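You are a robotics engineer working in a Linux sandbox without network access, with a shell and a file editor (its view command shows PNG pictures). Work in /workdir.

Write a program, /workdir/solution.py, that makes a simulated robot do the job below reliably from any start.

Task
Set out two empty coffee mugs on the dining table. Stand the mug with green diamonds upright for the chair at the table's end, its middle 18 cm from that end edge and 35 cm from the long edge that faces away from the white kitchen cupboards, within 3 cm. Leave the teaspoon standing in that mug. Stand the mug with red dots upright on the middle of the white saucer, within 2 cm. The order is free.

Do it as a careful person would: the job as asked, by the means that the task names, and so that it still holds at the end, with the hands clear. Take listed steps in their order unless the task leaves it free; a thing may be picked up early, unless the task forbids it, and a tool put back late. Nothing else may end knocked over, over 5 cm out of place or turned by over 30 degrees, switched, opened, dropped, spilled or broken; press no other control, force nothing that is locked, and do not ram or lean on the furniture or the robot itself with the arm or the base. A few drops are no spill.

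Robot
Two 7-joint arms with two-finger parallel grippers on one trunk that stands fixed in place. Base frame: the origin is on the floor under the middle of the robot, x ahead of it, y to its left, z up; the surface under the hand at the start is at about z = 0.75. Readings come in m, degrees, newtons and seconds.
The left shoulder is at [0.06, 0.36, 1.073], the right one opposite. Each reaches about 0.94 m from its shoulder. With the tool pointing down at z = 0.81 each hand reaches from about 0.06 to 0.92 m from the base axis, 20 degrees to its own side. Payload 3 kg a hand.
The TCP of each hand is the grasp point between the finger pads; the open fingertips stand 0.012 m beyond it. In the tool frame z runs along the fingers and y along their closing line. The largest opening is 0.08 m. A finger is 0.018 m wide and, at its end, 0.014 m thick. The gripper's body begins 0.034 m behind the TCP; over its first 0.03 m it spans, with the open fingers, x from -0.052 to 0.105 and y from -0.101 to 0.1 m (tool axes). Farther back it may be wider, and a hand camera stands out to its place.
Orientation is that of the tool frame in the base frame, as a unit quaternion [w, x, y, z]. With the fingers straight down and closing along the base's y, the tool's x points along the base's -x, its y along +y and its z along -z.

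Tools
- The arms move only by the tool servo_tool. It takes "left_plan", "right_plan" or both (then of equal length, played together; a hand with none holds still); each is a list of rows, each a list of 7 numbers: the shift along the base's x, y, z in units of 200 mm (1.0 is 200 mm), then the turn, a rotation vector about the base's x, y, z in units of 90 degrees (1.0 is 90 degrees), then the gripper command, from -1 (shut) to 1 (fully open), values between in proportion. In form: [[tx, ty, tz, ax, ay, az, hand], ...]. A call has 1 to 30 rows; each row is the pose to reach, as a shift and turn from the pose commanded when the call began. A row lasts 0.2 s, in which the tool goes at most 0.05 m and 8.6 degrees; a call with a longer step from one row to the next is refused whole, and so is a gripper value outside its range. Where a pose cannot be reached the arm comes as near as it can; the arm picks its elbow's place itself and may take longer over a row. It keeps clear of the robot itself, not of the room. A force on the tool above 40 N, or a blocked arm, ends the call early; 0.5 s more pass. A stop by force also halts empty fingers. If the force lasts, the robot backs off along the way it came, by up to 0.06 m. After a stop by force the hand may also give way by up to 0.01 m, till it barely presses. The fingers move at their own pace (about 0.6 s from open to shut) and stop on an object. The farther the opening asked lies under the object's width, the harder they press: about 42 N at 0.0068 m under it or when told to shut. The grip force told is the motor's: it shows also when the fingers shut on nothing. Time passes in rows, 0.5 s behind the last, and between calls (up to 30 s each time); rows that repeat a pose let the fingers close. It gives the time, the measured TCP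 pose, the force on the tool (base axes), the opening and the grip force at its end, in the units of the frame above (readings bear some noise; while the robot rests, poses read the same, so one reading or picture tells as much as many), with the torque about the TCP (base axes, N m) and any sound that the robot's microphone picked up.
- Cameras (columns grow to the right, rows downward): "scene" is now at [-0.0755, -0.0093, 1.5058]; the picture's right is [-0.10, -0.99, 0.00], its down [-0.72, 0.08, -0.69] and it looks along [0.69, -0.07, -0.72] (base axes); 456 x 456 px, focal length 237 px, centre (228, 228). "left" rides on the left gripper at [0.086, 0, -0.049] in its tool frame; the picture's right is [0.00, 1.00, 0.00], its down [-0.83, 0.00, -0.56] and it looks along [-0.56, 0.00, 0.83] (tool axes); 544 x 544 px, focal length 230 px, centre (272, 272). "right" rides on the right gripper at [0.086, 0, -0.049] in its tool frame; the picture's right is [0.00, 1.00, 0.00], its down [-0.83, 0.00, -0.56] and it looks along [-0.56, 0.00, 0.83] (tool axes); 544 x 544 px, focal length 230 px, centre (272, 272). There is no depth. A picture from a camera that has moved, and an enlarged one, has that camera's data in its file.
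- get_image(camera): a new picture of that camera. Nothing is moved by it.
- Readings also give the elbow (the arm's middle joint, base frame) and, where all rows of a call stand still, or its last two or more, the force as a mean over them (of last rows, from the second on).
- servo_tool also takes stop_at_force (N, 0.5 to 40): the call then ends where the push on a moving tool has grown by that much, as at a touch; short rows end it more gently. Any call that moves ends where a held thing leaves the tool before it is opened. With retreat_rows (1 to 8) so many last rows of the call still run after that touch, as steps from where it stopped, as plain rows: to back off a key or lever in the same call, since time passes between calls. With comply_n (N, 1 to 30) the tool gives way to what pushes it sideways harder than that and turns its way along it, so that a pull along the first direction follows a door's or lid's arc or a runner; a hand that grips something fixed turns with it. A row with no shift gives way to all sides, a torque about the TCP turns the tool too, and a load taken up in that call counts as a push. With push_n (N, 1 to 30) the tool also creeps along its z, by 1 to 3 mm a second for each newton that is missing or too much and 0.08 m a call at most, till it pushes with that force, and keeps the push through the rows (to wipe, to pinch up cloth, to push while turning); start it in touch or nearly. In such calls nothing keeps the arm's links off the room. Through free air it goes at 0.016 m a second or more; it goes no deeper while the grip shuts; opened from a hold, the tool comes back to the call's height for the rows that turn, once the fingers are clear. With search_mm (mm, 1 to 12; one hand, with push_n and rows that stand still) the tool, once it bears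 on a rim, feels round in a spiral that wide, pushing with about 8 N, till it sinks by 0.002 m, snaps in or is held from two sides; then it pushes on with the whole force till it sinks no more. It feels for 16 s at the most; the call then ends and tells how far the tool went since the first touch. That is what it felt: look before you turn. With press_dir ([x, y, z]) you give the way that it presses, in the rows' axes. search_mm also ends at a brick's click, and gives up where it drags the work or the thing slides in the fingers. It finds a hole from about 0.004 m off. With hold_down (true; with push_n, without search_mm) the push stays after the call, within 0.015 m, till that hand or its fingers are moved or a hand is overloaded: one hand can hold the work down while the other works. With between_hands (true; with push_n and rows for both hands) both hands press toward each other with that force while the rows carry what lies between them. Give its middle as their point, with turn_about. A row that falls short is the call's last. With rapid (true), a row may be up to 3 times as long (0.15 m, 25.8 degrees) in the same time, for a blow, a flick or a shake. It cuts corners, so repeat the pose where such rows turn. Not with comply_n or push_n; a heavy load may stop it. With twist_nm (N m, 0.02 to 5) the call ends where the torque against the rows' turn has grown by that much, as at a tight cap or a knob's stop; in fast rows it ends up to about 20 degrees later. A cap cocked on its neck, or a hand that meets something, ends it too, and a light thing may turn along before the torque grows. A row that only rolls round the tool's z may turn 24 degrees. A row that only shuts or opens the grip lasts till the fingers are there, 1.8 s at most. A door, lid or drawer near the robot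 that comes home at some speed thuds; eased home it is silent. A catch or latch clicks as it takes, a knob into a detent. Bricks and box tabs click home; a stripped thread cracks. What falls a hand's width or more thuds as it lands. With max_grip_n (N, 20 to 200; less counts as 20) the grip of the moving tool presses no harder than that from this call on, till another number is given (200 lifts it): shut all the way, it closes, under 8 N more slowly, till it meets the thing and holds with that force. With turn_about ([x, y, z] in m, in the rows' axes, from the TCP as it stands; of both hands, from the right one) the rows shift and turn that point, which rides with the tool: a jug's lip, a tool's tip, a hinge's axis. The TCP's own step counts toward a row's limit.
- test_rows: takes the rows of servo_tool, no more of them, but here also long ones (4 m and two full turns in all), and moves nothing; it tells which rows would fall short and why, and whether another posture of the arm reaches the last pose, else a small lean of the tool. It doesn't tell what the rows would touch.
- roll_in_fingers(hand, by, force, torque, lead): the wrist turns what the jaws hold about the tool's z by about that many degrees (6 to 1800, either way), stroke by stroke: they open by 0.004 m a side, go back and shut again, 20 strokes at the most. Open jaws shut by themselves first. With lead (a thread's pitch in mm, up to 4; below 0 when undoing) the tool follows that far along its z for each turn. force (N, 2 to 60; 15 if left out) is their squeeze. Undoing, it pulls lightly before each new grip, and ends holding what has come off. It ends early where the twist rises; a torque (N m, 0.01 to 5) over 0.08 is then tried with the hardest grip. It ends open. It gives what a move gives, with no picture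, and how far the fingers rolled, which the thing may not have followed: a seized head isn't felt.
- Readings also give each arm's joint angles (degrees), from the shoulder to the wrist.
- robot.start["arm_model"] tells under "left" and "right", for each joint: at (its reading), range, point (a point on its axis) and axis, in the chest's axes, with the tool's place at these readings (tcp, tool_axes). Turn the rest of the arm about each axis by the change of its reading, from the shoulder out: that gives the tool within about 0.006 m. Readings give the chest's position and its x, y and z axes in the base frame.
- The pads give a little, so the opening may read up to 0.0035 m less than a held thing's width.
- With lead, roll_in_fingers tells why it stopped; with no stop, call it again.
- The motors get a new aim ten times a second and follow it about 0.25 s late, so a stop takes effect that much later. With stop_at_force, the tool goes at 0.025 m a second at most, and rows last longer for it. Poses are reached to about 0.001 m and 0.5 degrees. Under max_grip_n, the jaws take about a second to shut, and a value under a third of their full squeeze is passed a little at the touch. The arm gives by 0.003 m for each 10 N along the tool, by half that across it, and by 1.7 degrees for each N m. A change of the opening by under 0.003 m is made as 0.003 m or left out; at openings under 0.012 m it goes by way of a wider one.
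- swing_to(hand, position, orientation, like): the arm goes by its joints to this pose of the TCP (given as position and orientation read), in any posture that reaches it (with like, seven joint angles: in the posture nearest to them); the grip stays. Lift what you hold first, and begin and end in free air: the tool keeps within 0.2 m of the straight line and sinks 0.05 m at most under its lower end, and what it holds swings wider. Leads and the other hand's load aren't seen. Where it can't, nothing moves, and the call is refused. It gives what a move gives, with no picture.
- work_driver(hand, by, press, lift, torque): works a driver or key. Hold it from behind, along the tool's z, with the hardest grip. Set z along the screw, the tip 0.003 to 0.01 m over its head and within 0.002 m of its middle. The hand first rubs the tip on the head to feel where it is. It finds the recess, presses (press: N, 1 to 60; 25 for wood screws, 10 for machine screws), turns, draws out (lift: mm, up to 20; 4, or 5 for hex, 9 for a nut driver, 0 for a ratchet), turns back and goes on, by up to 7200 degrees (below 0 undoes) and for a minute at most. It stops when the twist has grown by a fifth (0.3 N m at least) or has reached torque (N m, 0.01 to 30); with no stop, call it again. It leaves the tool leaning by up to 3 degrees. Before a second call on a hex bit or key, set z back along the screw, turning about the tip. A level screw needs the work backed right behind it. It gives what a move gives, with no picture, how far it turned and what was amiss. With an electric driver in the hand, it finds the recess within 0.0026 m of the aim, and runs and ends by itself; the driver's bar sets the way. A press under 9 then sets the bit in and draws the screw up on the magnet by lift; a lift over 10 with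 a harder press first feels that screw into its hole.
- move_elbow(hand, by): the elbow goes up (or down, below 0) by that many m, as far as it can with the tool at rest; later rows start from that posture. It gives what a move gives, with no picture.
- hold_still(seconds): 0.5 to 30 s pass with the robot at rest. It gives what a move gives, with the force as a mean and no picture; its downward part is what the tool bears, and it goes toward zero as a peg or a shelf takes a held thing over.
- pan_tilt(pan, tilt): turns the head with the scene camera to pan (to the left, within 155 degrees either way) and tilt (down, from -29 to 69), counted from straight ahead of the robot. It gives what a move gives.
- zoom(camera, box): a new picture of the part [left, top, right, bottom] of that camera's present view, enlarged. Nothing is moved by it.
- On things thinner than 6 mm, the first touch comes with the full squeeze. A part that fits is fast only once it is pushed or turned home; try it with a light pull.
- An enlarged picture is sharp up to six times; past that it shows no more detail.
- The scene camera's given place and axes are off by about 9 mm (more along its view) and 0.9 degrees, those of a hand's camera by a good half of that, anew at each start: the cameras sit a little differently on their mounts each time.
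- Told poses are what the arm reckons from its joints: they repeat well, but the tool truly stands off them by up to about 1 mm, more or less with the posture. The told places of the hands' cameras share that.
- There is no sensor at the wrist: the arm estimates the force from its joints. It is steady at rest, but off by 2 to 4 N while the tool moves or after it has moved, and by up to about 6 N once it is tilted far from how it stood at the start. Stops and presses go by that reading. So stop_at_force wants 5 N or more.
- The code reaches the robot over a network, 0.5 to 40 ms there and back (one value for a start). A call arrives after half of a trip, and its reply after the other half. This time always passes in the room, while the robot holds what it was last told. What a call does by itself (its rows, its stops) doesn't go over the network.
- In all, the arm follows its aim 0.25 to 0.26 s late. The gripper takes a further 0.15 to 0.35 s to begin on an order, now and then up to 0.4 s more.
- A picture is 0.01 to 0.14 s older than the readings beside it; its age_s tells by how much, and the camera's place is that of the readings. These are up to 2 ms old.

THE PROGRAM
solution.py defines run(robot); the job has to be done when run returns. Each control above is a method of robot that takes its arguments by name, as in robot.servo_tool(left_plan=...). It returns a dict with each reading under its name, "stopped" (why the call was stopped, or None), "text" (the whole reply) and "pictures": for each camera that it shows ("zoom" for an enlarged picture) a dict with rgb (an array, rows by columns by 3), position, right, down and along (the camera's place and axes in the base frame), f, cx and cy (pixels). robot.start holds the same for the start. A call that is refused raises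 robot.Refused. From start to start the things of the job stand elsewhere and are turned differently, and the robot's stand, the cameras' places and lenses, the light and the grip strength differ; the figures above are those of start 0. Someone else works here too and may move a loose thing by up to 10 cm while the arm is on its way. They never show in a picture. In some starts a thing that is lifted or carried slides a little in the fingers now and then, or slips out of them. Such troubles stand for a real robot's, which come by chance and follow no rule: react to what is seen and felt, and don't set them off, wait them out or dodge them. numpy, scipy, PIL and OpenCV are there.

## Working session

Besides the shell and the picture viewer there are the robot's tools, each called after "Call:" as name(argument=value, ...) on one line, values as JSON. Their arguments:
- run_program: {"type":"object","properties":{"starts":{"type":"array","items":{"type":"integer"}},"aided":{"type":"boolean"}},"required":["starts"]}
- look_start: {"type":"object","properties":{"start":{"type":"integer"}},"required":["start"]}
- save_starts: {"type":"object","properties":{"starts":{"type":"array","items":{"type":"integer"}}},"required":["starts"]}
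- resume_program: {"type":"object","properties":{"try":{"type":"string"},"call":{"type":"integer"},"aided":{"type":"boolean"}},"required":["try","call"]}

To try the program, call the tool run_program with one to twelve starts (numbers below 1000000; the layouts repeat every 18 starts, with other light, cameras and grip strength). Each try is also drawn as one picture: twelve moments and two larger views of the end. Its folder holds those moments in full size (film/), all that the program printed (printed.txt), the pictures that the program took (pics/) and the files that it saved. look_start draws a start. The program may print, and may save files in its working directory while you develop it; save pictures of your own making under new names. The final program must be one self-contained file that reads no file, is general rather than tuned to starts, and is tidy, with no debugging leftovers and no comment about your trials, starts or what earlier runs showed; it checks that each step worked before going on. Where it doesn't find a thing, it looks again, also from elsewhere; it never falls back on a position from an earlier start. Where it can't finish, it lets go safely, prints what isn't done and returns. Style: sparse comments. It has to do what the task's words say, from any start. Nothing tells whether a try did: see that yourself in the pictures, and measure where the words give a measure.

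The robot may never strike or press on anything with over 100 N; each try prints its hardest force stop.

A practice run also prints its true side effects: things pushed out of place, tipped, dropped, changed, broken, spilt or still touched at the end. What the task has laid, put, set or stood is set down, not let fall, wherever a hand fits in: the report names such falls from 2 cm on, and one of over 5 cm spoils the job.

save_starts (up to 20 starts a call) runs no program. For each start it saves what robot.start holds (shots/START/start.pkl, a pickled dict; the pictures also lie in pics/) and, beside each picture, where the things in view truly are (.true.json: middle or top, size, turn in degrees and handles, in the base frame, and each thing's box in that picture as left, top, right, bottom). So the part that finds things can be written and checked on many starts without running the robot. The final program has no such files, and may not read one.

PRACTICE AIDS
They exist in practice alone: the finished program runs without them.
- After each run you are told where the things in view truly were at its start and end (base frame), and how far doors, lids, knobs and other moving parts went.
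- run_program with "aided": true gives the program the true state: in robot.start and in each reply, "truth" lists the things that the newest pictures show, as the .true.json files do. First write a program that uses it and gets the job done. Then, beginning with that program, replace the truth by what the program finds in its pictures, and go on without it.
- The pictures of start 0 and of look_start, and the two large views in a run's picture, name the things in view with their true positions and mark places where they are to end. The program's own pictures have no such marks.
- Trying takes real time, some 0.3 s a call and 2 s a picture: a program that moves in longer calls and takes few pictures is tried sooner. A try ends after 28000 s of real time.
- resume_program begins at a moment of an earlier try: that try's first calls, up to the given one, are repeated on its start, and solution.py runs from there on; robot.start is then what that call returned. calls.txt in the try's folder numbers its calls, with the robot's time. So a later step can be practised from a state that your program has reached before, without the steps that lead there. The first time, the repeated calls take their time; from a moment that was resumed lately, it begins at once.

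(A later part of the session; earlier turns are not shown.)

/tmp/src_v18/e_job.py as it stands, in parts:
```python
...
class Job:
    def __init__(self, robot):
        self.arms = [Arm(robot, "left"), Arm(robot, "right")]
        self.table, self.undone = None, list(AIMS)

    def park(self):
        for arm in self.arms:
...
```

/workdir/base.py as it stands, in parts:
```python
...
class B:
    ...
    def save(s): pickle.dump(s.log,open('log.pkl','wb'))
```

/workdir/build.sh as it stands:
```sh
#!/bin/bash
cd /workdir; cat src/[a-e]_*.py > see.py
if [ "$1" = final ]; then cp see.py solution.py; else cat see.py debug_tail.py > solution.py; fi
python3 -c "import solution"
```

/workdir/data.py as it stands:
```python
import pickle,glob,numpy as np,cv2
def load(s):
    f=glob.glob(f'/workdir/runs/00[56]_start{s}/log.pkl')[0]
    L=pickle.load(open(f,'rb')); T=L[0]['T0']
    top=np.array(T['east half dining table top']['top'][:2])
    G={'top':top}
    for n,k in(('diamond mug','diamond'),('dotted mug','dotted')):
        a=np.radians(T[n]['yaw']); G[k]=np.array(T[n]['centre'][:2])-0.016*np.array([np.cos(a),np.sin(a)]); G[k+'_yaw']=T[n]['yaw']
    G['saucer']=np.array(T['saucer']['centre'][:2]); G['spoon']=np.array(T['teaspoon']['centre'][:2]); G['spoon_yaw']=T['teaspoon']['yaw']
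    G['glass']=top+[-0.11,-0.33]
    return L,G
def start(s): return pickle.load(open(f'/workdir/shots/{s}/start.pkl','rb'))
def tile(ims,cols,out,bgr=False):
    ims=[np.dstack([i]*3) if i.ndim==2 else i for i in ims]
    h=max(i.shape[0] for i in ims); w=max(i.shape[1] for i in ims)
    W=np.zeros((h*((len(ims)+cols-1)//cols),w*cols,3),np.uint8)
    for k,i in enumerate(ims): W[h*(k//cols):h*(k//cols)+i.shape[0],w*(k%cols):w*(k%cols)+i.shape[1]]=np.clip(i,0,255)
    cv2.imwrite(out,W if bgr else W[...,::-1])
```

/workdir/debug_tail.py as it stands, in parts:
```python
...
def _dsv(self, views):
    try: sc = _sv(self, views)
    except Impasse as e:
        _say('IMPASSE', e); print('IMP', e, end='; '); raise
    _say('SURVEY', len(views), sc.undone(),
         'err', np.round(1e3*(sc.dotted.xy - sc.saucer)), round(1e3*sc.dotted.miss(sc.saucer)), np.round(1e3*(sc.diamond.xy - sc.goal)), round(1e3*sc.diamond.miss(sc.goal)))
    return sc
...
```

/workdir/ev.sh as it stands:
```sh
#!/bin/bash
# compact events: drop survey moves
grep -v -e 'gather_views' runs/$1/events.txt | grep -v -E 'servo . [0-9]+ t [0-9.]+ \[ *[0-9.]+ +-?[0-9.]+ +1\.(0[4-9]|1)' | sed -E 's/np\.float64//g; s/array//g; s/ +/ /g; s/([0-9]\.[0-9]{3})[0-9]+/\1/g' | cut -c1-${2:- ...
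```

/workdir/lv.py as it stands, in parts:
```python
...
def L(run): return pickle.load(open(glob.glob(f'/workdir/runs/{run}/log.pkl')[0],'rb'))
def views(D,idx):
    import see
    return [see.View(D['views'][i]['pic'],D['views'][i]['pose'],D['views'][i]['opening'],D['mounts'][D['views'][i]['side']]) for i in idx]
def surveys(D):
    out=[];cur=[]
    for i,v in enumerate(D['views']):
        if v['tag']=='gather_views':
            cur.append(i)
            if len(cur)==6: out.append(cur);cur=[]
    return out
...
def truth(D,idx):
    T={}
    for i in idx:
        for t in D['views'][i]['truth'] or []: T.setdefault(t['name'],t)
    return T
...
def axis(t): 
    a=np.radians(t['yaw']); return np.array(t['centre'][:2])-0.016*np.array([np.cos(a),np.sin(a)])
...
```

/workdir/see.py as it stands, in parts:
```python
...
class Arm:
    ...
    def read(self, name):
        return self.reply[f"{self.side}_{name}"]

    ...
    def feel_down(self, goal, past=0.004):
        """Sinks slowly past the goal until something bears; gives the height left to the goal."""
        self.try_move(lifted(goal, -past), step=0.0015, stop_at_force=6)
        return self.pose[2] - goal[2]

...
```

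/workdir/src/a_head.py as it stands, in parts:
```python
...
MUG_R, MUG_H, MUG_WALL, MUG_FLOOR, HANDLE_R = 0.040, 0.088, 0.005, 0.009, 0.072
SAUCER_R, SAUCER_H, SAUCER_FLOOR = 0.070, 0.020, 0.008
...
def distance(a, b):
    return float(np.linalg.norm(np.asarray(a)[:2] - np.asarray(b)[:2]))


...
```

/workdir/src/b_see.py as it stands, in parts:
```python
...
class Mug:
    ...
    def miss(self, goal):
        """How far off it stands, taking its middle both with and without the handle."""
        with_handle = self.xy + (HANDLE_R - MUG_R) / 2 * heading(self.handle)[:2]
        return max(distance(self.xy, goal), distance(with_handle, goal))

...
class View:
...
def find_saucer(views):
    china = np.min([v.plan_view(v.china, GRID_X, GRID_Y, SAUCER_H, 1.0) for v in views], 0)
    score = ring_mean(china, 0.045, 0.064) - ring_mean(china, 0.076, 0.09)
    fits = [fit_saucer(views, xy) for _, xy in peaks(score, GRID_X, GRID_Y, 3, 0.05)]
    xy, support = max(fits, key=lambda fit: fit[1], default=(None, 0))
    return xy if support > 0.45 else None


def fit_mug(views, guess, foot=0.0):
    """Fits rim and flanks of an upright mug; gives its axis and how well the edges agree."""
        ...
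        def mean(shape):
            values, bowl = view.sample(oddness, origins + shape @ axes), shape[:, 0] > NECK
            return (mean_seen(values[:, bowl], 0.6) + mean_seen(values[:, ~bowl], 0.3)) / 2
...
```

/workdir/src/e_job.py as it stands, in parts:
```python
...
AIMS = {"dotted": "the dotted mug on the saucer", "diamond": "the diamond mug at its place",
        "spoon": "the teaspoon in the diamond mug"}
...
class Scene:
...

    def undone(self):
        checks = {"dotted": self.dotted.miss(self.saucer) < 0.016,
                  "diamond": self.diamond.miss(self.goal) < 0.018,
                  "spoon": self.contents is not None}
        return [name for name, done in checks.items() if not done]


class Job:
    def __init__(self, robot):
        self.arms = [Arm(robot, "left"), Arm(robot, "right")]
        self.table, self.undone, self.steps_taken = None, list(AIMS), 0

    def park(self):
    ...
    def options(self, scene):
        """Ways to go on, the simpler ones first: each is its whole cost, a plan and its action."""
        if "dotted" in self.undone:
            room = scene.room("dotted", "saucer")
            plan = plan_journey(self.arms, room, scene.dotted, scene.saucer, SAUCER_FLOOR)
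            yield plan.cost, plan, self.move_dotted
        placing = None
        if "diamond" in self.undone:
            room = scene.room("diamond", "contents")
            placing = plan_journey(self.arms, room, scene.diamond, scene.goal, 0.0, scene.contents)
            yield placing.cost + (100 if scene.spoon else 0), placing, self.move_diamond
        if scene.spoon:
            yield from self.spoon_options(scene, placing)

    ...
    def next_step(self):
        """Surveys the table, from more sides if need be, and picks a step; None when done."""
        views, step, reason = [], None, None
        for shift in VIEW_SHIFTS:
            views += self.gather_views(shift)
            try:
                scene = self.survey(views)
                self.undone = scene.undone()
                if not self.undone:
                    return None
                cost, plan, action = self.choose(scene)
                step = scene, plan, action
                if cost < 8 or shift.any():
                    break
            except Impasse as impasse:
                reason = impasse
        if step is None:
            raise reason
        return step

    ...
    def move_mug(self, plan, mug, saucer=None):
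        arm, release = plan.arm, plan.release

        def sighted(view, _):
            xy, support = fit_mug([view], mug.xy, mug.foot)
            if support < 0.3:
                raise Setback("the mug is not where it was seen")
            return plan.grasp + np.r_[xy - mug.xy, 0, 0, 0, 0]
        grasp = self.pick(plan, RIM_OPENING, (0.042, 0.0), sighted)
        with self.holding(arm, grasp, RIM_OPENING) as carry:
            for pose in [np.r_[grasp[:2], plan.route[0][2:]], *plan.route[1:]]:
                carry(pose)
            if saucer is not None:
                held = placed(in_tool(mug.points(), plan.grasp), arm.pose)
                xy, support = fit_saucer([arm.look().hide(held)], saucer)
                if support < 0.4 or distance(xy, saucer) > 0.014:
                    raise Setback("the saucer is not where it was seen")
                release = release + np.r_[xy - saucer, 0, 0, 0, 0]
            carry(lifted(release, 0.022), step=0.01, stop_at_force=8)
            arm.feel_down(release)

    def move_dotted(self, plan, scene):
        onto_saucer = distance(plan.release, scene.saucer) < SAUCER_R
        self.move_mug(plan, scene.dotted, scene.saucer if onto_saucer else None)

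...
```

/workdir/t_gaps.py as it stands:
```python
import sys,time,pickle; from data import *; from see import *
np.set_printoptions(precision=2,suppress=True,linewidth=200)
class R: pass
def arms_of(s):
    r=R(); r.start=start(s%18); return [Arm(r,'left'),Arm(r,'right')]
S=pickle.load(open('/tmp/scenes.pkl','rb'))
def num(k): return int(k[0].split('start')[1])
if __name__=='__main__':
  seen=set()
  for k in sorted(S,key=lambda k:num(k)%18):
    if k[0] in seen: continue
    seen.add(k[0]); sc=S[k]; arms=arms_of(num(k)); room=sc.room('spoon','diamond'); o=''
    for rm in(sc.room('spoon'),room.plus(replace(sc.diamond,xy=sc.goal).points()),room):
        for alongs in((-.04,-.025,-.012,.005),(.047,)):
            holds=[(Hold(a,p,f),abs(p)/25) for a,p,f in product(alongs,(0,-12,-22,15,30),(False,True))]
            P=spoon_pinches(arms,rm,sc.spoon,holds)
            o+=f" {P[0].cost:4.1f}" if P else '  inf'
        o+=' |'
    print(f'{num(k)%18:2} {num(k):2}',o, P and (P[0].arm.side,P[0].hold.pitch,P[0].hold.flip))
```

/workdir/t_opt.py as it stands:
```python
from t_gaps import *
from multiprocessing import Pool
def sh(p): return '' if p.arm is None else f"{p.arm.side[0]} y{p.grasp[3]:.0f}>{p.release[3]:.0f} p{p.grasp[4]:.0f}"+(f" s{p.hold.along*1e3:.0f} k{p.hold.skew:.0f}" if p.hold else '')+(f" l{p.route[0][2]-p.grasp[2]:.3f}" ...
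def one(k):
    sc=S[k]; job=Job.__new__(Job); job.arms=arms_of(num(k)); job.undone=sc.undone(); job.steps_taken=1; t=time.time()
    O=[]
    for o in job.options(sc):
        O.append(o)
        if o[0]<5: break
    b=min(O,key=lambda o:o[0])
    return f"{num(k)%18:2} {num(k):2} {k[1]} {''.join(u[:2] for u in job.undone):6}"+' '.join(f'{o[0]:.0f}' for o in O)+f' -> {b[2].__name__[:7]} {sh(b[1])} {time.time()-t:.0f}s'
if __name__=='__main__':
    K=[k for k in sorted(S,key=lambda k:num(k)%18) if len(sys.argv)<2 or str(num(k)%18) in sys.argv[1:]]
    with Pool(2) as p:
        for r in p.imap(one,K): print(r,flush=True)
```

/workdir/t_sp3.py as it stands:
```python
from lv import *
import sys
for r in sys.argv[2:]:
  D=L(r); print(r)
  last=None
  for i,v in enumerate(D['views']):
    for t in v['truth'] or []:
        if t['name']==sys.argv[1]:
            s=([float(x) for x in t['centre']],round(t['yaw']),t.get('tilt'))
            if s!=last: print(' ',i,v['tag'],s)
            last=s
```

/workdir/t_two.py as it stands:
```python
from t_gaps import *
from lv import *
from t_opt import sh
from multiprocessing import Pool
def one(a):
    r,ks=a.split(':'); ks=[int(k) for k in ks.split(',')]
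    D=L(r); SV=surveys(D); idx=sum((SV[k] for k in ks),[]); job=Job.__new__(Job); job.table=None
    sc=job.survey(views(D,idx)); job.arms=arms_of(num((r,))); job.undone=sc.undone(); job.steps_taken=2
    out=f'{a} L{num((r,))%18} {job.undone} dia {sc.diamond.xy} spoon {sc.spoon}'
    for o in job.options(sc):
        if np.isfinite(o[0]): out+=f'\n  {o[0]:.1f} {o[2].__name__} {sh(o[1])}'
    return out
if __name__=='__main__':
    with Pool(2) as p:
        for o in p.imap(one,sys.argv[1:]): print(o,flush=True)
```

View /workdir/runs/023_start323/film.png

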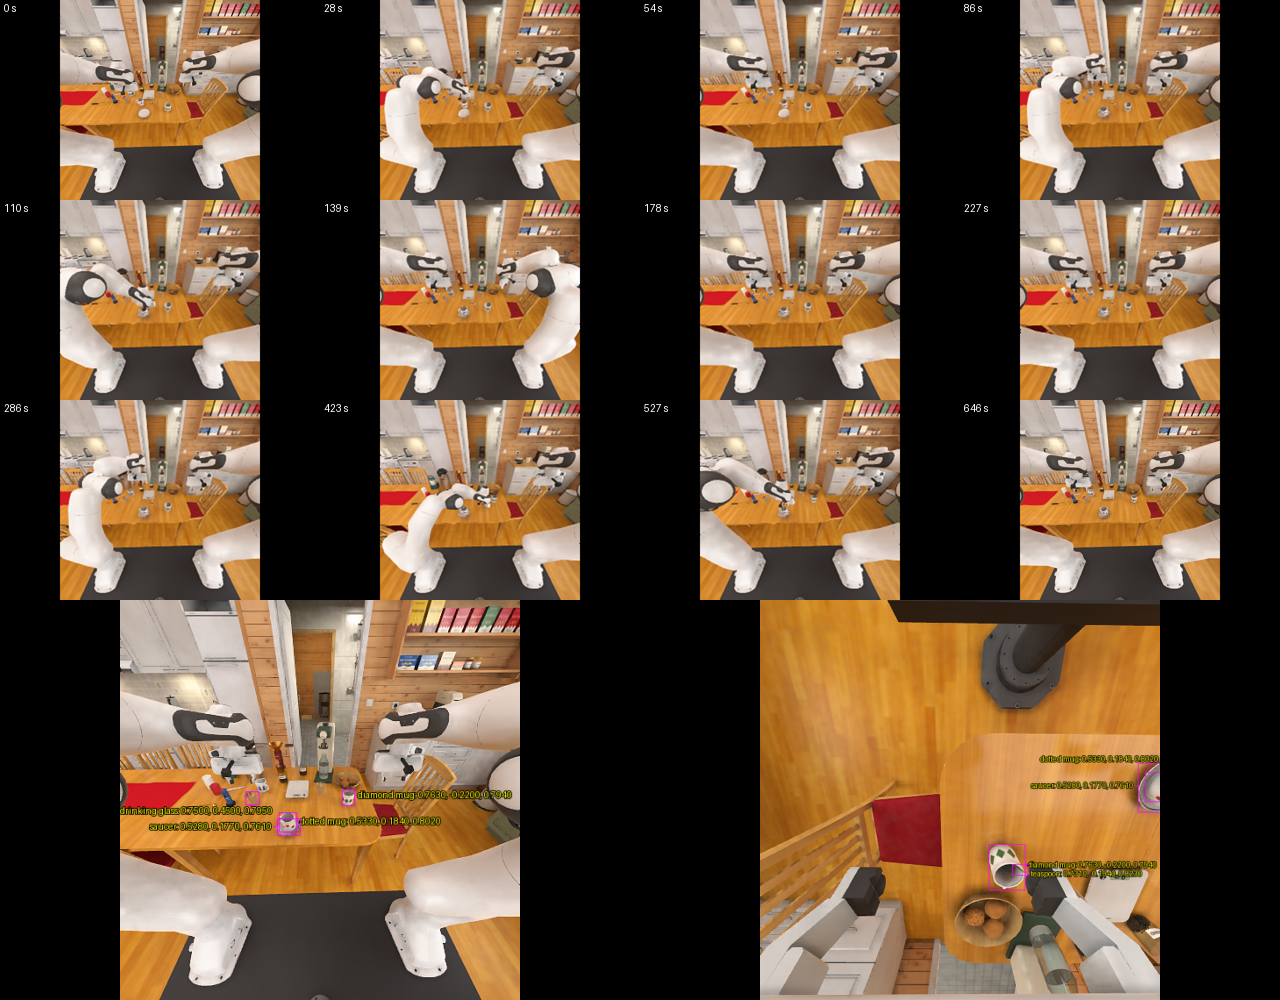

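```bash
cd /workdir && cp solution.py /tmp/final_v23.py && ./build.sh
```

```text
(no output)
```

Call:
run_program(starts=[323,322], aided=true)

```text
start 323: the program ran to its end; ended at 380 s after 207 calls; force stops 0; side effects: none; picture: runs/024_start323/film.png
truly, at the start (base frame, m): diamond mug middle [0.606, -0.116, 0.794], turned 0.0 degrees; east half dining table top top [0.96, 0.3, 0.75], turned -90.0 degrees; teaspoon middle [0.686, 0.059, 0.757], turned 50.0 degrees; dotted mug middle [0.695, 0.255, 0.794], turned 90.0 degrees; saucer middle [0.528, 0.177, 0.761], turned -9.0 degrees; drinking glass middle [0.75, 0.45, 0.795], turned -90.0 degrees; candle lighter igniter middle [0.749, 0.622, 0.889], slid to -0.0 (shut 0.0, open 0.003)
truly, at the end (base frame, m): diamond mug middle [0.764, -0.22, 0.794], turned 0.0 degrees; east half dining table top top [0.96, 0.3, 0.75], turned -90.0 degrees; teaspoon middle [0.732, -0.194, 0.823], turned -62.0 degrees; dotted mug middle [0.532, 0.186, 0.802], turned 83.0 degrees; saucer middle [0.528, 0.177, 0.761], turned -9.0 degrees; drinking glass middle [0.75, 0.45, 0.795], turned -90.0 degrees
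truly, parts that move: candle lighter igniter slides from 0 (shut) to 3 (open) mm: -0 at the start, -0 to -0 on the way, -0 at the end; candle lighter gas slider slides from 0 (shut) to 12 (open) mm: 0 at the start, 0 to 0 on the way, 0 at the end; kitchen scale tare button slides from 0 (shut) to 2 (open) mm: -0 at the start, -0 to -0 on the way, -0 at the end; soda maker head slides from 0 (shut) to 52 (open) mm: 0.2 at the start, 0.2 to 0.2 on the way, 0.2 at the end
dotte 0l; Looking again: the mug is not where it was seen
dotte 0l; dotte 0l; diamo 0r; lay_s 1l; stand 3r; Done.

start 322: the program ran to its end; ended at 331 s after 171 calls; force stops 0; side effects: none; picture: runs/024_start322/film.png
truly, at the start (base frame, m): diamond mug middle [0.623, -0.266, 0.794], turned 0.0 degrees; east half dining table top top [0.96, 0.25, 0.75], turned -90.0 degrees; teaspoon middle [0.718, -0.047, 0.757], turned 74.0 degrees; dotted mug middle [0.729, 0.11, 0.794], turned 90.0 degrees; saucer middle [0.502, 0.038, 0.761], turned 63.0 degrees
truly, at the end (base frame, m): diamond mug middle [0.766, -0.267, 0.794], turned -2.0 degrees; east half dining table top top [0.96, 0.25, 0.75], turned -90.0 degrees; teaspoon middle [0.755, -0.236, 0.824], turned -102.0 degrees; dotted mug middle [0.505, 0.045, 0.802], turned 82.0 degrees; saucer middle [0.502, 0.038, 0.761], turned 63.0 degrees; drinking glass middle [0.75, 0.4, 0.795], turned -90.0 degrees
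truly, parts that move: candle lighter igniter slides from 0 (shut) to 3 (open) mm: -0 at the start, -0 to -0 on the way, -0 at the end; candle lighter gas slider slides from 0 (shut) to 12 (open) mm: 0 at the start, 0 to 0 on the way, 0 at the end; kitchen scale tare button slides from 0 (shut) to 2 (open) mm: -0 at the start, -0 to -0 on the way, -0 at the end; soda maker head slides from 0 (shut) to 52 (open) mm: 0.2 at the start, 0.2 to 0.2 on the way, 0.2 at the end; soda maker gas button slides from 0 (shut) to 8 (open) mm: -0 at the start, -0 to -0 on the way, -0 at the end
IMP a mug was not found standing; dotte 0l; IMP a mug was not found standing; diamo 0r; lay_s 4l; stand 1r; Done.
```

```bash
cd /workdir && ./ev.sh 024_start323 200 | grep -E "SURVEY|STEP|SETB|fit_|find_mug|find_sau" | head -40; python3 t_sp3.py "dotted mug" 024_start323; python3 - <<'E'
import sys; sys.path.insert(0,'/workdir')
from lv import *
D=L('024_start323')
for idx in surveys(D):
    T=truth(D,idx); print(np.round(axis(T['dotted mug']),4), T['dotted mug']['yaw'], T['saucer']['centre'])
E
```

```text
find_saucer ([0.525, 0.179]) 0.1s
SURVEY 6 ['dotted', 'diamond', 'spoon'] err [170. 59.] 185 [-162. 106.] 193
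STEP move_dotted
fit_mug (([0.697, 0.239]), 0.740) 0.0s
fit_mug (([0.708, 0.219]), 0.061) 0.0s
SETBACK the mug is not where it was seen
find_saucer ([0.525, 0.179]) 0.1s
SURVEY 6 ['dotted', 'diamond', 'spoon'] err [134. 98.] 176 [-162. 106.] 194
STEP move_dotted
fit_mug (([0.66 , 0.278]), 0.789) 0.0s
fit_mug (([0.661, 0.278]), 0.762) 0.0s
fit_saucer (([0.527, 0.178]), 0.995) 0.0s
find_saucer ([0.531, 0.172]) 0.1s
SURVEY 6 ['dotted', 'diamond', 'spoon'] err [-6. 0.] 17 [-162. 106.] 194
STEP move_dotted
fit_mug (([0.526, 0.17 ]), 0.692) 0.0s
fit_mug (([0.527, 0.171]), 0.625) 0.0s
fit_saucer (([0.526, 0.177]), 0.999) 0.0s
find_saucer ([0.531, 0.172]) 0.1s
SURVEY 6 ['diamond', 'spoon'] err [-3. -1.] 15 [-162. 106.] 193
STEP move_diamond
fit_mug (([ 0.592, -0.116]), 0.857) 0.0s
fit_mug (([ 0.592, -0.116]), 0.852) 0.0s
find_saucer ([0.531, 0.172]) 0.1s
SURVEY 6 ['spoon'] err [-2. -1.] 15 [-5. 1.] 11
STEP lay_spoon_aside
fit_spoon (Spoon(xy=([0.685, 0.061]), yaw=(48.0)), 0.486) 0.0s
fit_spoon (Spoon(xy=([0.687, 0.062]), yaw=(46.5)), 0.450) 0.0s
find_saucer ([0.531, 0.172]) 0.1s
SURVEY 6 ['spoon'] err [-3. -2.] 14 [-4. 1.] 12
STEP stand_spoon
fit_spoon (Spoon(xy=([ 0.634, -0.027]), yaw=(300.0)), 0.512) 0.0s
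fit_spoon (Spoon(xy=([ 0.634, -0.026]), yaw=(300.75)), 0.408) 0.0s
fit_hold (Hold(along=(-0.030), pitch=(31.0), flip=False, skew=0.0), 0.937) 0.2s
fit_mug (([ 0.746, -0.218]), 0.986) 0.0s
find_saucer ([0.531, 0.171]) 0.1s
fit_mug (([ 0.731, -0.24 ]), 0.0) 0.0s
fit_mug (([ 0.731, -0.24 ]), 0.0) 0.0s
fit_mug (([ 0.731, -0.24 ]), 0.0) 0.0s
fit_mug (([ 0.75 , -0.219]), 0.769) 0.0s
024_start323
  0 gather_views ([0.695, 0.255, 0.794], 90, 0)
  7 pick ([0.659, 0.293, 0.794], 90, 0)
  16 move_mug ([0.523, 0.189, 0.837], 90, 1)
  17 gather_views ([0.525, 0.186, 0.802], 90, 0)
  25 move_mug ([0.536, 0.181, 0.837], 83, 1)
  26 gather_views ([0.532, 0.186, 0.802], 83, 0)
[0.695 0.239] 90.0 [0.528, 0.177, 0.761]
[0.659 0.277] 90.0 [0.528, 0.177, 0.761]
[0.525 0.17 ] 90.0 [0.528, 0.177, 0.761]
[0.5301 0.1701] 83.0 [0.528, 0.177, 0.761]
[0.5301 0.1701] 83.0 [0.528, 0.177, 0.761]
[0.5301 0.1701] 83.0 [0.528, 0.177, 0.761]
[0.5301 0.1701] 83.0 [0.528, 0.177, 0.761]
[0.5301 0.1701] 83.0 [0.528, 0.177, 0.761]
```

```bash
cd /workdir && cat > t_sau.py <<'E'
from t_gaps import *
from lv import *
from multiprocessing import Pool
def one(f):
    r=f.split('/')[-2]; D=L(r); SV=surveys(D); free=None; out=[]
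    for idx in SV:
        T=truth(D,idx)
        if 'saucer' not in T or 'dotted mug' not in T: continue
        V=views(D,idx); s=np.array(T['saucer']['centre'][:2]); m=axis(T['dotted mug']); f=find_saucer(V)
        if f is None: continue
        if distance(s,m)>0.1: free=f-s
        elif free is not None:
            xy,_=fit_mug(V,m,SAUCER_FLOOR); out.append((r,free,f-s,xy-m))
            if len(out)==1: break
    return out
if __name__=='__main__':
    F=[f for f in sorted(glob.glob('/workdir/runs/0*/log.pkl')) if f>'/workdir/runs/014']
    with Pool(2) as p: O=sum(p.map(one,F),[])
    pickle.dump(O,open('/tmp/sau.pkl','wb'))
    A=np.array([o[1:] for o in O])*1e3; n=lambda x:np.linalg.norm(x,axis=1); q=lambda x:np.percentile(n(x),[50,90,100])
    print(len(O),'free',A[:,0].mean(0),q(A[:,0]),'covered',A[:,1].mean(0),q(A[:,1]),'mug',A[:,2].mean(0),q(A[:,2]))
    print('rel free',q(A[:,2]-A[:,0]),'rel covered',q(A[:,2]-A[:,1]),'rel mean',q(A[:,2]-A[:,:2].mean(1)),'diff',q(A[:,1]-A[:,0]))
    for k in np.argsort(-n(A[:,2]-A[:,1]))[:8]: print(O[k][0],A[k].ravel())
E
time python3 t_sau.py
```

```text
54 free [-0.12  1.19] [3.04 4.27 9.39] covered [-0.6   0.61] [2.69 4.03 6.04] mug [-0.46  0.32] [1.54 3.   6.1 ]
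rel free [3.   4.27 5.85] rel covered [3.16 5.38 7.83] rel mean [2.78 4.34 5.7 ] diff [ 1.    4.47 10.06]
024_start323 [-3.   1.5  2.5 -5.5 -1.   1.5]
020_start95 [ 8.5  4.  -0.5 -0.5  5.   3.5]
021_start90 [-1.  -1.  -3.5  2.  -0.5 -3. ]
015_start49 [ 0.5  1.5  2.5 -1.5 -3.   0. ]
021_start103 [ 4.   0.5  4.  -0.5 -1.5 -1.5]
015_start17 [-0.5  2.  -3.  -3.5  0.   1. ]
021_start99 [-3.  -1.  -5.5  2.  -1.5 -1.5]
021_start106 [-1.  -3.5 -1.  -4.5 -2.   0.5]
real	0m9.095s
user	0m13.397s
sys	0m2.680s
```

```bash
cd /workdir && cat > t_flat.py <<'E'
from lv import *
import numpy as np
O=set()
for f in sorted(glob.glob('/workdir/runs/0*/log.pkl')):
    if f<'/workdir/runs/011': continue
    r=f.split('/')[-2]; D=L(r)
    for idx in surveys(D):
        T=truth(D,idx)
        if 'saucer' in T and 'dotted mug' in T:
            m=T['dotted mug']; d=np.linalg.norm(axis(m)-T['saucer']['centre'][:2])
            if d<0.05: O.add((round(d*1e3),m['centre'][2],m.get('tilt'),r))
print(m)
for o in sorted(O,key=lambda o:o[0])[-22:]: print(o)
E
python3 t_flat.py
```

```text
{'name': 'dotted mug', 'centre': [0.532, 0.186, 0.802], 'size': [0.111, 0.079, 0.088], 'yaw': 83.0, 'tilt': 0, 'foot_top_z': [0.758, 0.846]}
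(9, 0.802, 0, '021_start104')
(9, 0.802, 0, '011_start4')
(9, 0.802, 0, '021_start103')
(9, 0.802, 0, '011_start6')
(9, 0.802, 0, '021_start105')
(9, 0.802, 0, '021_start106')
(9, 0.802, 0, '012_start12')
(9, 0.802, 0, '011_start1')
(9, 0.802, 0, '018_start58')
(10, 0.802, 0, '014_start14')
(10, 0.802, 0, '014_start21')
(10, 0.802, 0, '020_start100')
(10, 0.802, 0, '021_start93')
(10, 0.802, 0, '018_start39')
(10, 0.802, 0, '019_start39')
(10, 0.802, 0, '014_start15')
(10, 0.802, 0, '014_start16')
(11, 0.802, 0, '015_start39')
(11, 0.802, 0, '012_start3')
(11, 0.802, 0, '014_start14')
(12, 0.802, 0, '021_start104')
(13, 0.802, 0, '021_start102')
```

```bash
cd /workdir && python3 - <<'E'
def sub(p,a,b):
    s=open(p).read(); assert s.count(a)==1,(p,a,s.count(a)); open(p,'w').write(s.replace(a,b))
p='src/e_job.py'
sub(p,'''    def undone(self):
        checks = {"dotted": self.dotted.miss(self.saucer) < 0.016,
                  "diamond": self.diamond.miss(self.goal) < 0.018,
''','''    def undone(self, corrections):
        """The margin kept for errors of measurement shrinks once a mug has been corrected."""
        slack = 0.002 * min(corrections, 2)
        checks = {"dotted": self.dotted.miss(self.saucer) < 0.016 + slack,
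                  "diamond": self.diamond.miss(self.goal) < 0.018 + slack,
''')
sub(p,'''        self.table, self.undone, self.steps_taken = None, list(AIMS), 0
''','''        self.table, self.undone = None, list(AIMS)
        self.steps_taken = self.corrections = 0
''')
sub(p,'''            yield plan.cost, plan, self.move_dotted
''','''            yield plan.cost + self.corrections ** 2, plan, self.move_dotted
''')
sub(p,'''                self.undone = scene.undone()
''','''                self.undone = scene.undone(self.corrections)
''')
sub(p,'''            arm.feel_down(release)

''','''            arm.feel_down(release)
        if distance(release, mug.xy) < MUG_R + 0.025:
            self.corrections += 1

''')
sub('debug_tail.py','sc.undone()','sc.undone(self.corrections)')
E
sed -i 's/sc.undone()/sc.undone(0)/; s/job.steps_taken=/job.corrections=0; job.steps_taken=/' t_one.py t_two.py t_opt.py
./build.sh; ./ev.sh 024_start322 200 | grep -E "SURVEY|STEP|SETB|IMPA|plan_spoon_aside" | head -20; grep -n -A14 -B14 "" /dev/null; awk '{print $3}' runs/023_start322/calls.txt | uniq -c | awk '{printf "%s%s ", $1, substr($2,1,1)}' | fold -w 200
```

```text
IMPASSE a mug was not found standing
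SURVEY 12 ['dotted', 'diamond', 'spoon'] err [228. 52.] 237 [-147. 4.] 147
STEP move_dotted
IMPASSE a mug was not found standing
SURVEY 12 ['diamond', 'spoon'] err [ 2. -8.] 9 [-146. 3.] 146
plan_spoon_aside 4.2 left [ 0.736 -0.001 0.764 27.75 -22. 0. ] [ 0.623 -0.241 0.764 -60. -22. 0. ] Hold(along=0.047, pitch=-22, flip=True, skew=-45) lift 0.018 via [ 0.68 -0.121] 1.2s
plan_spoon_aside 7.3 left [ 0.736 -0.001 0.764 27.75 -12. 0. ] [ 0.672 -0.126 0.764 -100. -12. 0. ] Hold(along=0.047, pitch=-12, flip=True, skew=-45) lift 0.018 via [ 0.704 -0.064] 1.1s
plan_spoon_aside 6.1 left [ 0.736 -0.001 0.764 27.75 -12. 0. ] [ 0.632 -0.206 0.764 -100. -12. 0. ] Hold(along=0.047, pitch=-12, flip=True, skew=-45) lift 0.018 via [ 0.684 -0.104] 1.1s
plan_spoon_aside 6.1 left [ 0.736 -0.001 0.764 27.75 -12. 0. ] [ 0.632 -0.206 0.764 -100. -12. 0. ] Hold(along=0.047, pitch=-12, flip=True, skew=-45) lift 0.018 via [ 0.684 -0.104] 1.0s
plan_spoon_aside 4.2 left [ 0.736 -0.001 0.764 27.75 -22. 0. ] [ 0.623 -0.241 0.764 -60. -22. 0. ] Hold(along=0.047, pitch=-22, flip=True, skew=-45) lift 0.018 via [ 0.68 -0.121] 1.2s
plan_spoon_aside 5.5 right [ 0.736 -0.001 0.764 27.75 -12. 0. ] [ 0.632 -0.246 0.764 -100. -12. 0. ] Hold(along=0.047, pitch=-12, flip=True, skew=-45) lift 0.018 via [ 0.684 -0.124] 1.5s
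plan_spoon_aside 4.2 left [ 0.736 -0.001 0.764 27.75 -22. 0. ] [ 0.623 -0.241 0.764 -60. -22. 0. ] Hold(along=0.047, pitch=-22, flip=True, skew=-45) lift 0.018 via [ 0.68 -0.121] 1.2s
plan_spoon_aside 7.3 left [ 0.736 -0.001 0.764 27.75 -12. 0. ] [ 0.672 -0.126 0.764 -100. -12. 0. ] Hold(along=0.047, pitch=-12, flip=True, skew=-45) lift 0.018 via [ 0.704 -0.064] 1.9s
STEP move_diamond
SURVEY 6 ['spoon'] err [ 0. -8.] 9 [-4. 3.] 12
plan_spoon_aside 3.5 left [ 0.736 -0.002 0.764 27.75 -22. 0. ] [ 0.623 -0.241 0.764 -60. -22. 0. ] Hold(along=0.047, pitch=-22, flip=True, skew=-45) lift 0.018 via [ 0.68 -0.121] 1.7s
plan_spoon_aside 3.5 left [ 0.736 -0.002 0.764 27.75 -22. 0. ] [ 0.623 -0.241 0.764 -60. -22. 0. ] Hold(along=0.047, pitch=-22, flip=True, skew=-45) lift 0.018 via [ 0.68 -0.121] 1.7s
plan_spoon_aside 6.0 left [ 0.736 -0.002 0.764 27.75 -22. 0. ] [ 0.623 -0.241 0.764 -60. -22. 0. ] Hold(along=0.047, pitch=-22, flip=True, skew=-45) lift 0.018 via [ 0.68 -0.121] 1.4s
plan_spoon_aside 3.5 left [ 0.736 -0.002 0.764 27.75 -22. 0. ] [ 0.623 -0.241 0.764 -60. -22. 0. ] Hold(along=0.047, pitch=-22, flip=True, skew=-45) lift 0.018 via [ 0.68 -0.121] 1.4s
plan_spoon_aside 6.6 left [ 0.736 -0.002 0.764 27.75 -22. 0. ] [ 0.632 -0.206 0.764 -100. -22. 0. ] Hold(along=0.047, pitch=-22, flip=True, skew=-45) lift 0.018 via [ 0.684 -0.104] 1.7s
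243s 
```

View /workdir/runs/023_start322/film.png

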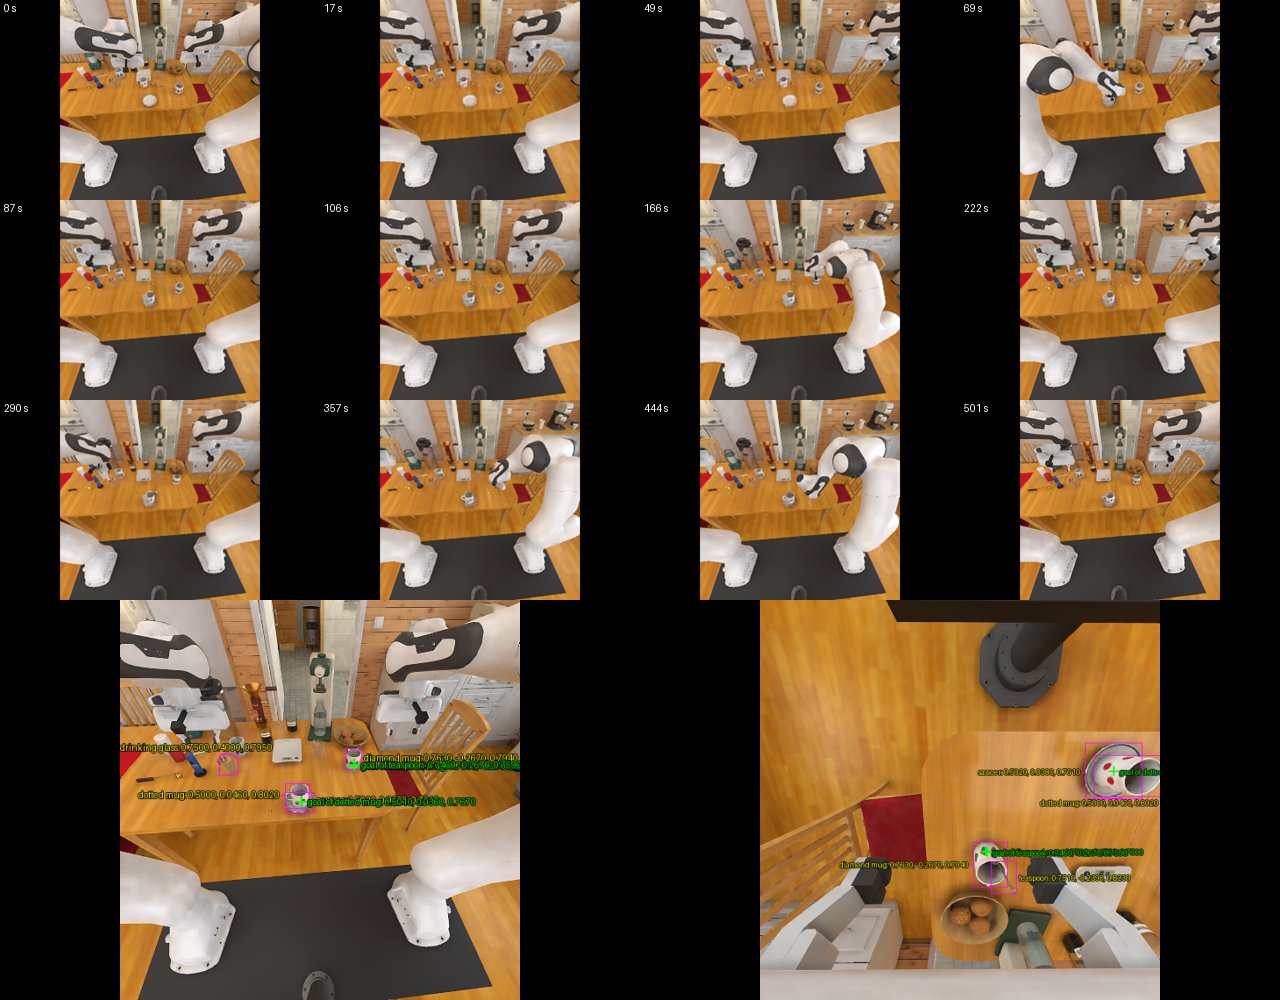

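```bash
cd /workdir && awk '$4=="get_image"{printf "%s(%s) ", $1,$2}' runs/023_start322/calls.txt | fold -w 200; echo; ls runs/023_start322/film
```

```text
4(5.5) 6(8.4) 8(10.8) 10(13.0) 12(15.2) 14(17.3) 16(23.8) 18(26.1) 20(27.8) 23(32.2) 25(34.3) 27(36.5) 31(52.3) 33(55.2) 40(64.0) 49(81.3) 51(84.2) 53(86.6) 55(89.5) 57(91.6) 59(94.5) 61(100.3) 63(102
.4) 65(104.1) 68(110.0) 70(112.1) 72(114.2) 76(150.4) 78(153.2) 94(178.6) 96(181.4) 98(183.1) 100(185.2) 102(187.4) 104(190.3) 107(225.4) 109(228.9) 119(246.8) 121(249.1) 123(250.8) 125(252.9) 127(255
.1) 129(257.2) 131(290.1) 133(292.4) 135(294.1) 138(298.5) 140(300.6) 142(303.5) 146(341.9) 148(345.3) 164(372.9) 166(375.0) 168(376.9) 170(379.2) 172(381.3) 174(383.5) 177(393.8) 179(396.7) 186(403.4
) 194(417.6) 196(419.7) 198(422.2) 200(424.3) 202(426.4) 204(428.6) 207(441.1) 209(444.4) 220(461.2) 232(484.7) 234(486.8) 236(488.6) 238(490.7) 240(493.0) 242(495.1) 
00_0s.png
01_17s.png
02_49s.png
03_69s.png
04_87s.png
05_106s.png
06_166s.png
07_222s.png
08_290s.png
09_357s.png
10_444s.png
11_501s.png
```

```bash
cd /workdir && python3 - <<'E'
import glob,numpy as np
from PIL import Image
ims=[Image.open(glob.glob(f'runs/023_start322/pics/{k:03d}_*.png')[0]).convert('RGB').resize((480,480)) for k in (109,121,127,142,148,172)]
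A=[np.array(i) for i in ims]
Image.fromarray(np.vstack([np.hstack(A[:3]),np.hstack(A[3:])])).save('/tmp/m.png')
E
```

```text
Traceback (most recent call last):
  File "<stdin>", line 3, in <module>
IndexError: list index out of range
```

View /tmp/m.png

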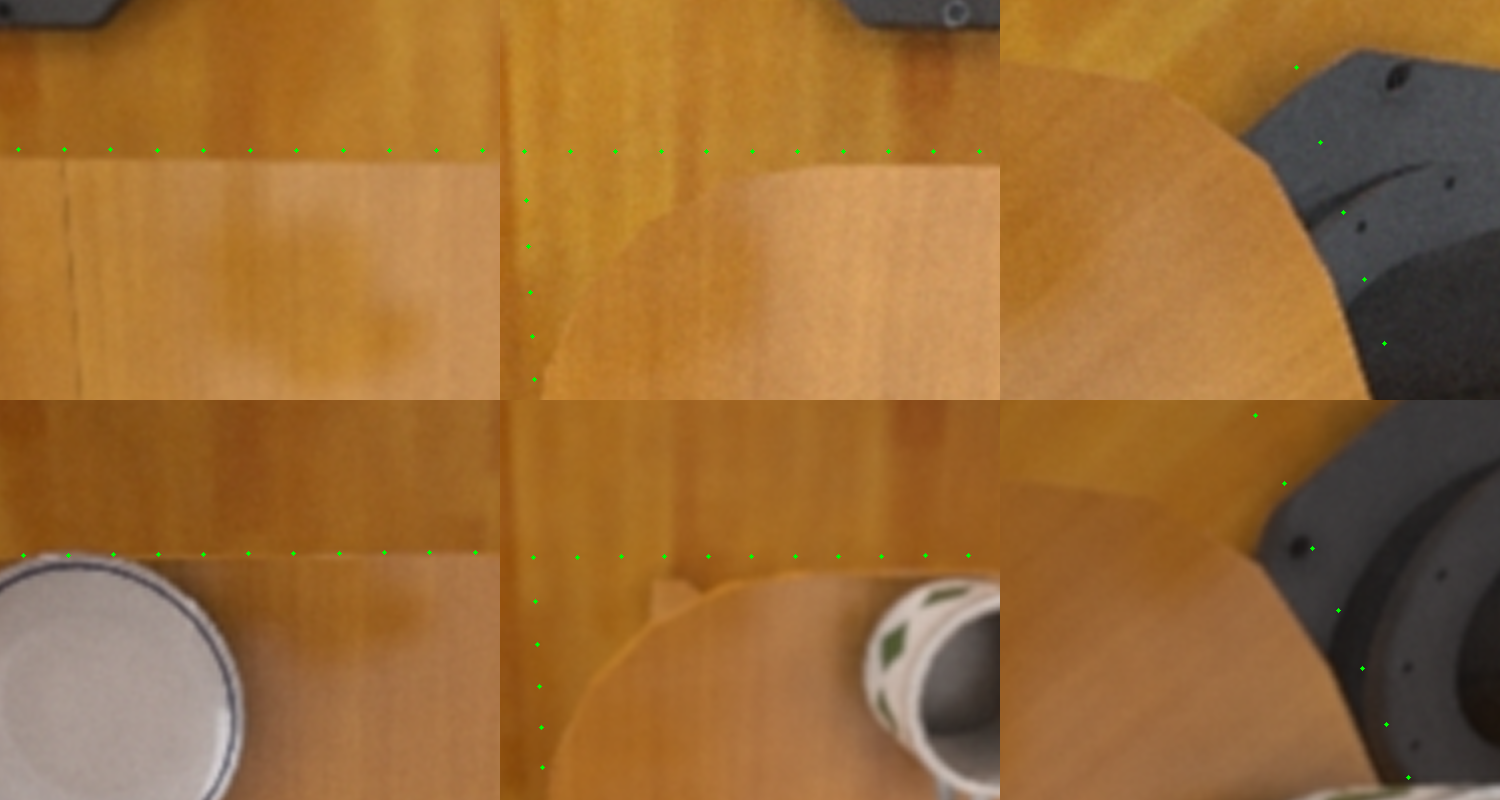

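```bash
cd /workdir && ls runs/023_start322/pics/*.png | xargs -n1 basename | tr '\n' ' '; python3 - <<'E'
import glob,numpy as np
from PIL import Image
F=sorted(glob.glob('runs/023_start322/pics/*.png'))[3:]
calls=[int(l.split()[0]) for l in open('runs/023_start322/calls.txt') if 'get_image' in l]
print(len(F),len(calls))
A=[np.array(Image.open(F[calls.index(k)]).convert('RGB').resize((480,480))) for k in (109,121,127,142,148,172)]
Image.fromarray(np.vstack([np.hstack(A[:3]),np.hstack(A[3:])])).save('/tmp/m.png')
E
```

```text
000_left.png 000_right.png 000_scene.png 005_left.png 007_left.png 010_left.png 012_right.png 014_right.png 017_right.png 020_left.png 022_left.png 024_left.png 028_right.png 031_right.png 033_right.png 038_left.png 041_left.png 049_left.png 061_left.png 063_left.png 066_left.png 068_right.png 070_right.png 073_right.png 076_left.png 078_left.png 080_left.png 084_right.png 087_right.png 089_right.png 094_right.png 096_right.png 115_left.png 117_left.png 119_left.png 122_right.png 124_right.png 126_right.png 130_left.png 132_left.png 143_left.png 146_left.png 148_left.png 150_right.png 152_right.png 154_right.png 157_left.png 159_left.png 161_left.png 164_right.png 166_right.png 168_right.png 174_right.png 176_right.png 193_left.png 195_left.png 198_left.png 200_right.png 202_right.png 204_right.png 207_left.png 209_left.png 217_left.png 225_left.png 227_left.png 230_left.png 232_right.png 234_right.png 236_right.png 239_right.png 242_right.png 253_right.png 266_left.png 268_left.png 270_left.png 272_right.png 274_right.png 277_right.png 75 75
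```

View /tmp/m.png

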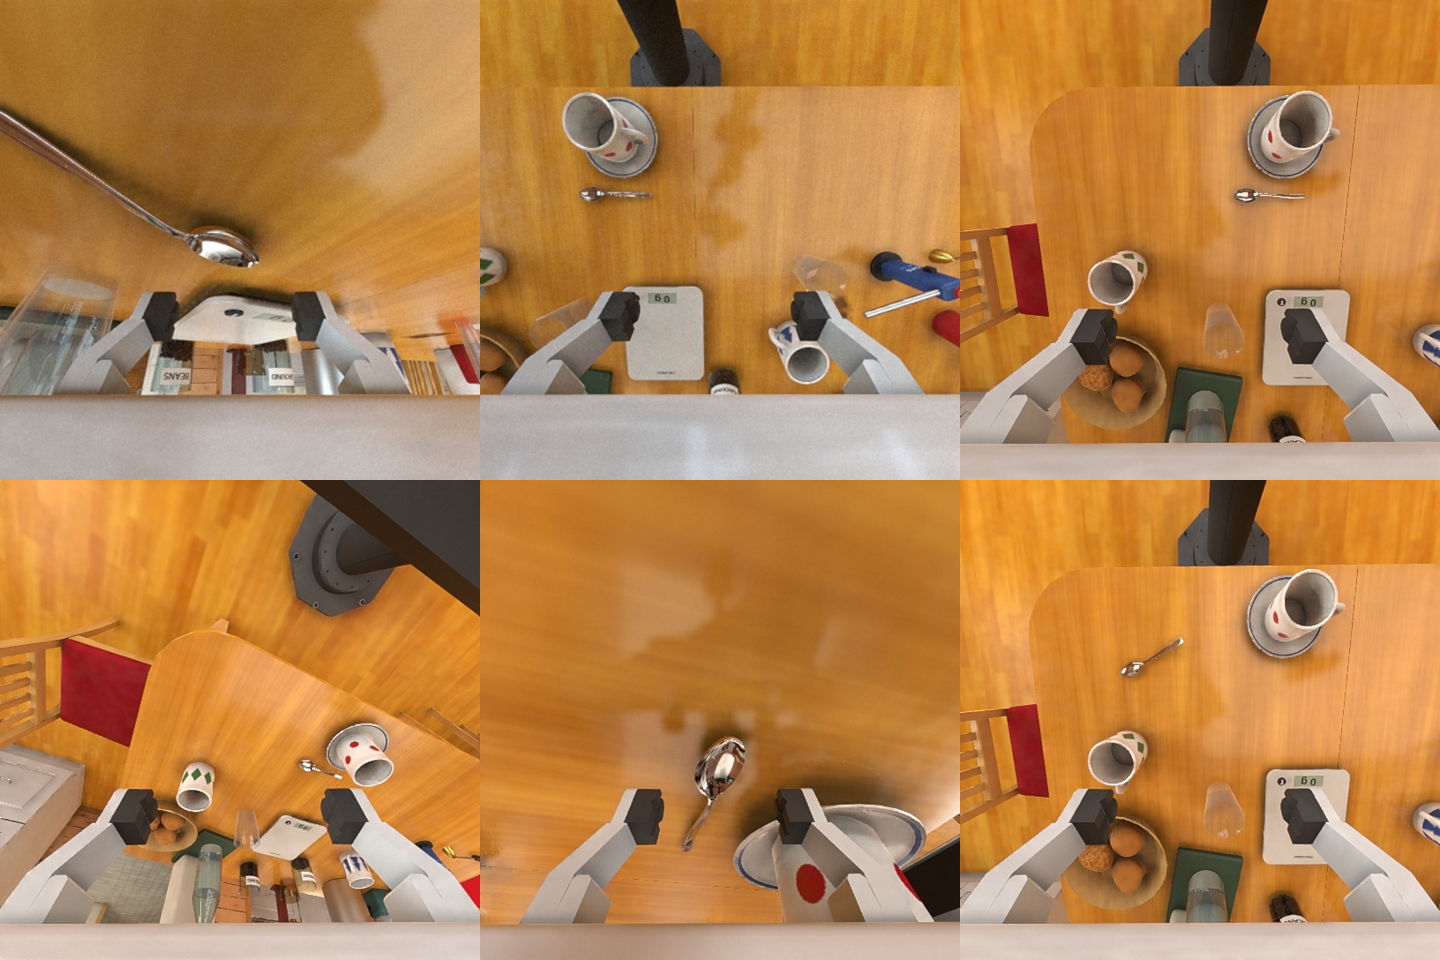

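```bash
cd /workdir && sed -n 107,115p runs/023_start322/calls.txt; for r in 020_start100 021_start102; do echo $r; grep -B6 -m1 "SETBACK the fingers do not" runs/$r/events.txt | cut -c1-170;  grep -B6 -m1 "SETBACK the fingers do not" runs/$r/events.txt | grep -o " t [0-9.]*" | while read a t; do grep " $t s" runs/$r/calls.txt; done; done
cat > solution.py <<'E'
import numpy as np
def run(robot):
    s=robot.start
    side=min(('left','right'),key=lambda k:s[k+'_position'][2])
    def servo(rows,**o):
        r=getattr(robot,'servo_tool')(**{side+'_plan':rows},**o); print(r['clock'],r[side+'_position'],r[side+'_gripper_width'],r[side+'_grasp_force'],r['stopped']); return r
    servo([[0]*6+[-1]],max_grip_n=20)
    servo([[0,0,.025*k,0,0,0,-1] for k in (1,2,3,4)])
    servo([[0]*6+[-1]]*3)
    robot.get_image(camera=side)
E
```

```text
107 225.4 s get_image
108 228.9 s servo_tool
109 228.9 s get_image
110 231.5 s servo_tool
111 233.6 s servo_tool
112 234.9 s servo_tool
113 236.2 s servo_tool
114 238.7 s servo_tool
115 241.4 s servo_tool
020_start100
look 24 right pick
fit_spoon (Spoon(xy=array([ 0.78 , -0.081]), yaw=np.float64(273.0)), 0.4628100675424941) 0.0s
  servo r 6 t 181.6 [  0.783  -0.129   0.776 -27.51  -22.128  -0.167] w 0.0621 F [-1.1, -1.7, 0.4] j [ 28  56 -11  83 -16  28  64]  
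  servo r 8 t 183.7 [  0.783  -0.128   0.765 -27.025 -22.1    -0.148] w 0.0621 F [-1.3, 0.3, -0.4] j [ 28  57 -11  82 -17  28  64]  
  servo r 1 t 185.2 [  0.783  -0.128   0.766 -26.47  -21.536   0.091] w 0.0 F [0.0, -1.7, 0.1] j [ 27  57 -10  82 -16  28  63]  
  servo r 1 t 186.6 [  0.783  -0.128   0.766 -26.47  -21.536   0.091] w 0.0624 F [0.0, -1.6, 0.1] j [ 27  57 -10  82 -16  28  63]  
SETBACK the fingers do not hold what they should
82 181.6 s servo_tool
83 183.7 s servo_tool
84 185.2 s servo_tool
85 186.6 s servo_tool
021_start102
look 36 right pick
fit_spoon (Spoon(xy=array([0.793, 0.003]), yaw=np.float64(99.75)), 0.4144524712726241) 0.0s
  servo r 6 t 255.3 [  0.785   0.049   0.777  39.387 -21.991  -0.157] w 0.0624 F [-4.1, 1.0, 1.5] j [23 69  9 61 -6 30 -9]  
  servo r 8 t 257.4 [  0.786   0.05    0.766  39.747 -21.689   0.002] w 0.0624 F [-2.7, 2.1, 0.4] j [ 23  71   9  59  -6  30 -10]  
  servo r 1 t 258.8 [  0.786   0.05    0.766  39.892 -21.702  -0.026] w 0.0 F [-2.8, 1.0, -0.2] j [ 23  71   9  59  -6  30 -10]  
  servo r 1 t 260.1 [  0.786   0.05    0.766  39.786 -21.709  -0.005] w 0.0622 F [-3.0, 1.0, 0.2] j [ 23  71   9  59  -6  30 -10]  
SETBACK the fingers do not hold what they should
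109 255.3 s servo_tool
110 257.4 s servo_tool
111 258.8 s servo_tool
112 260.1 s servo_tool
```

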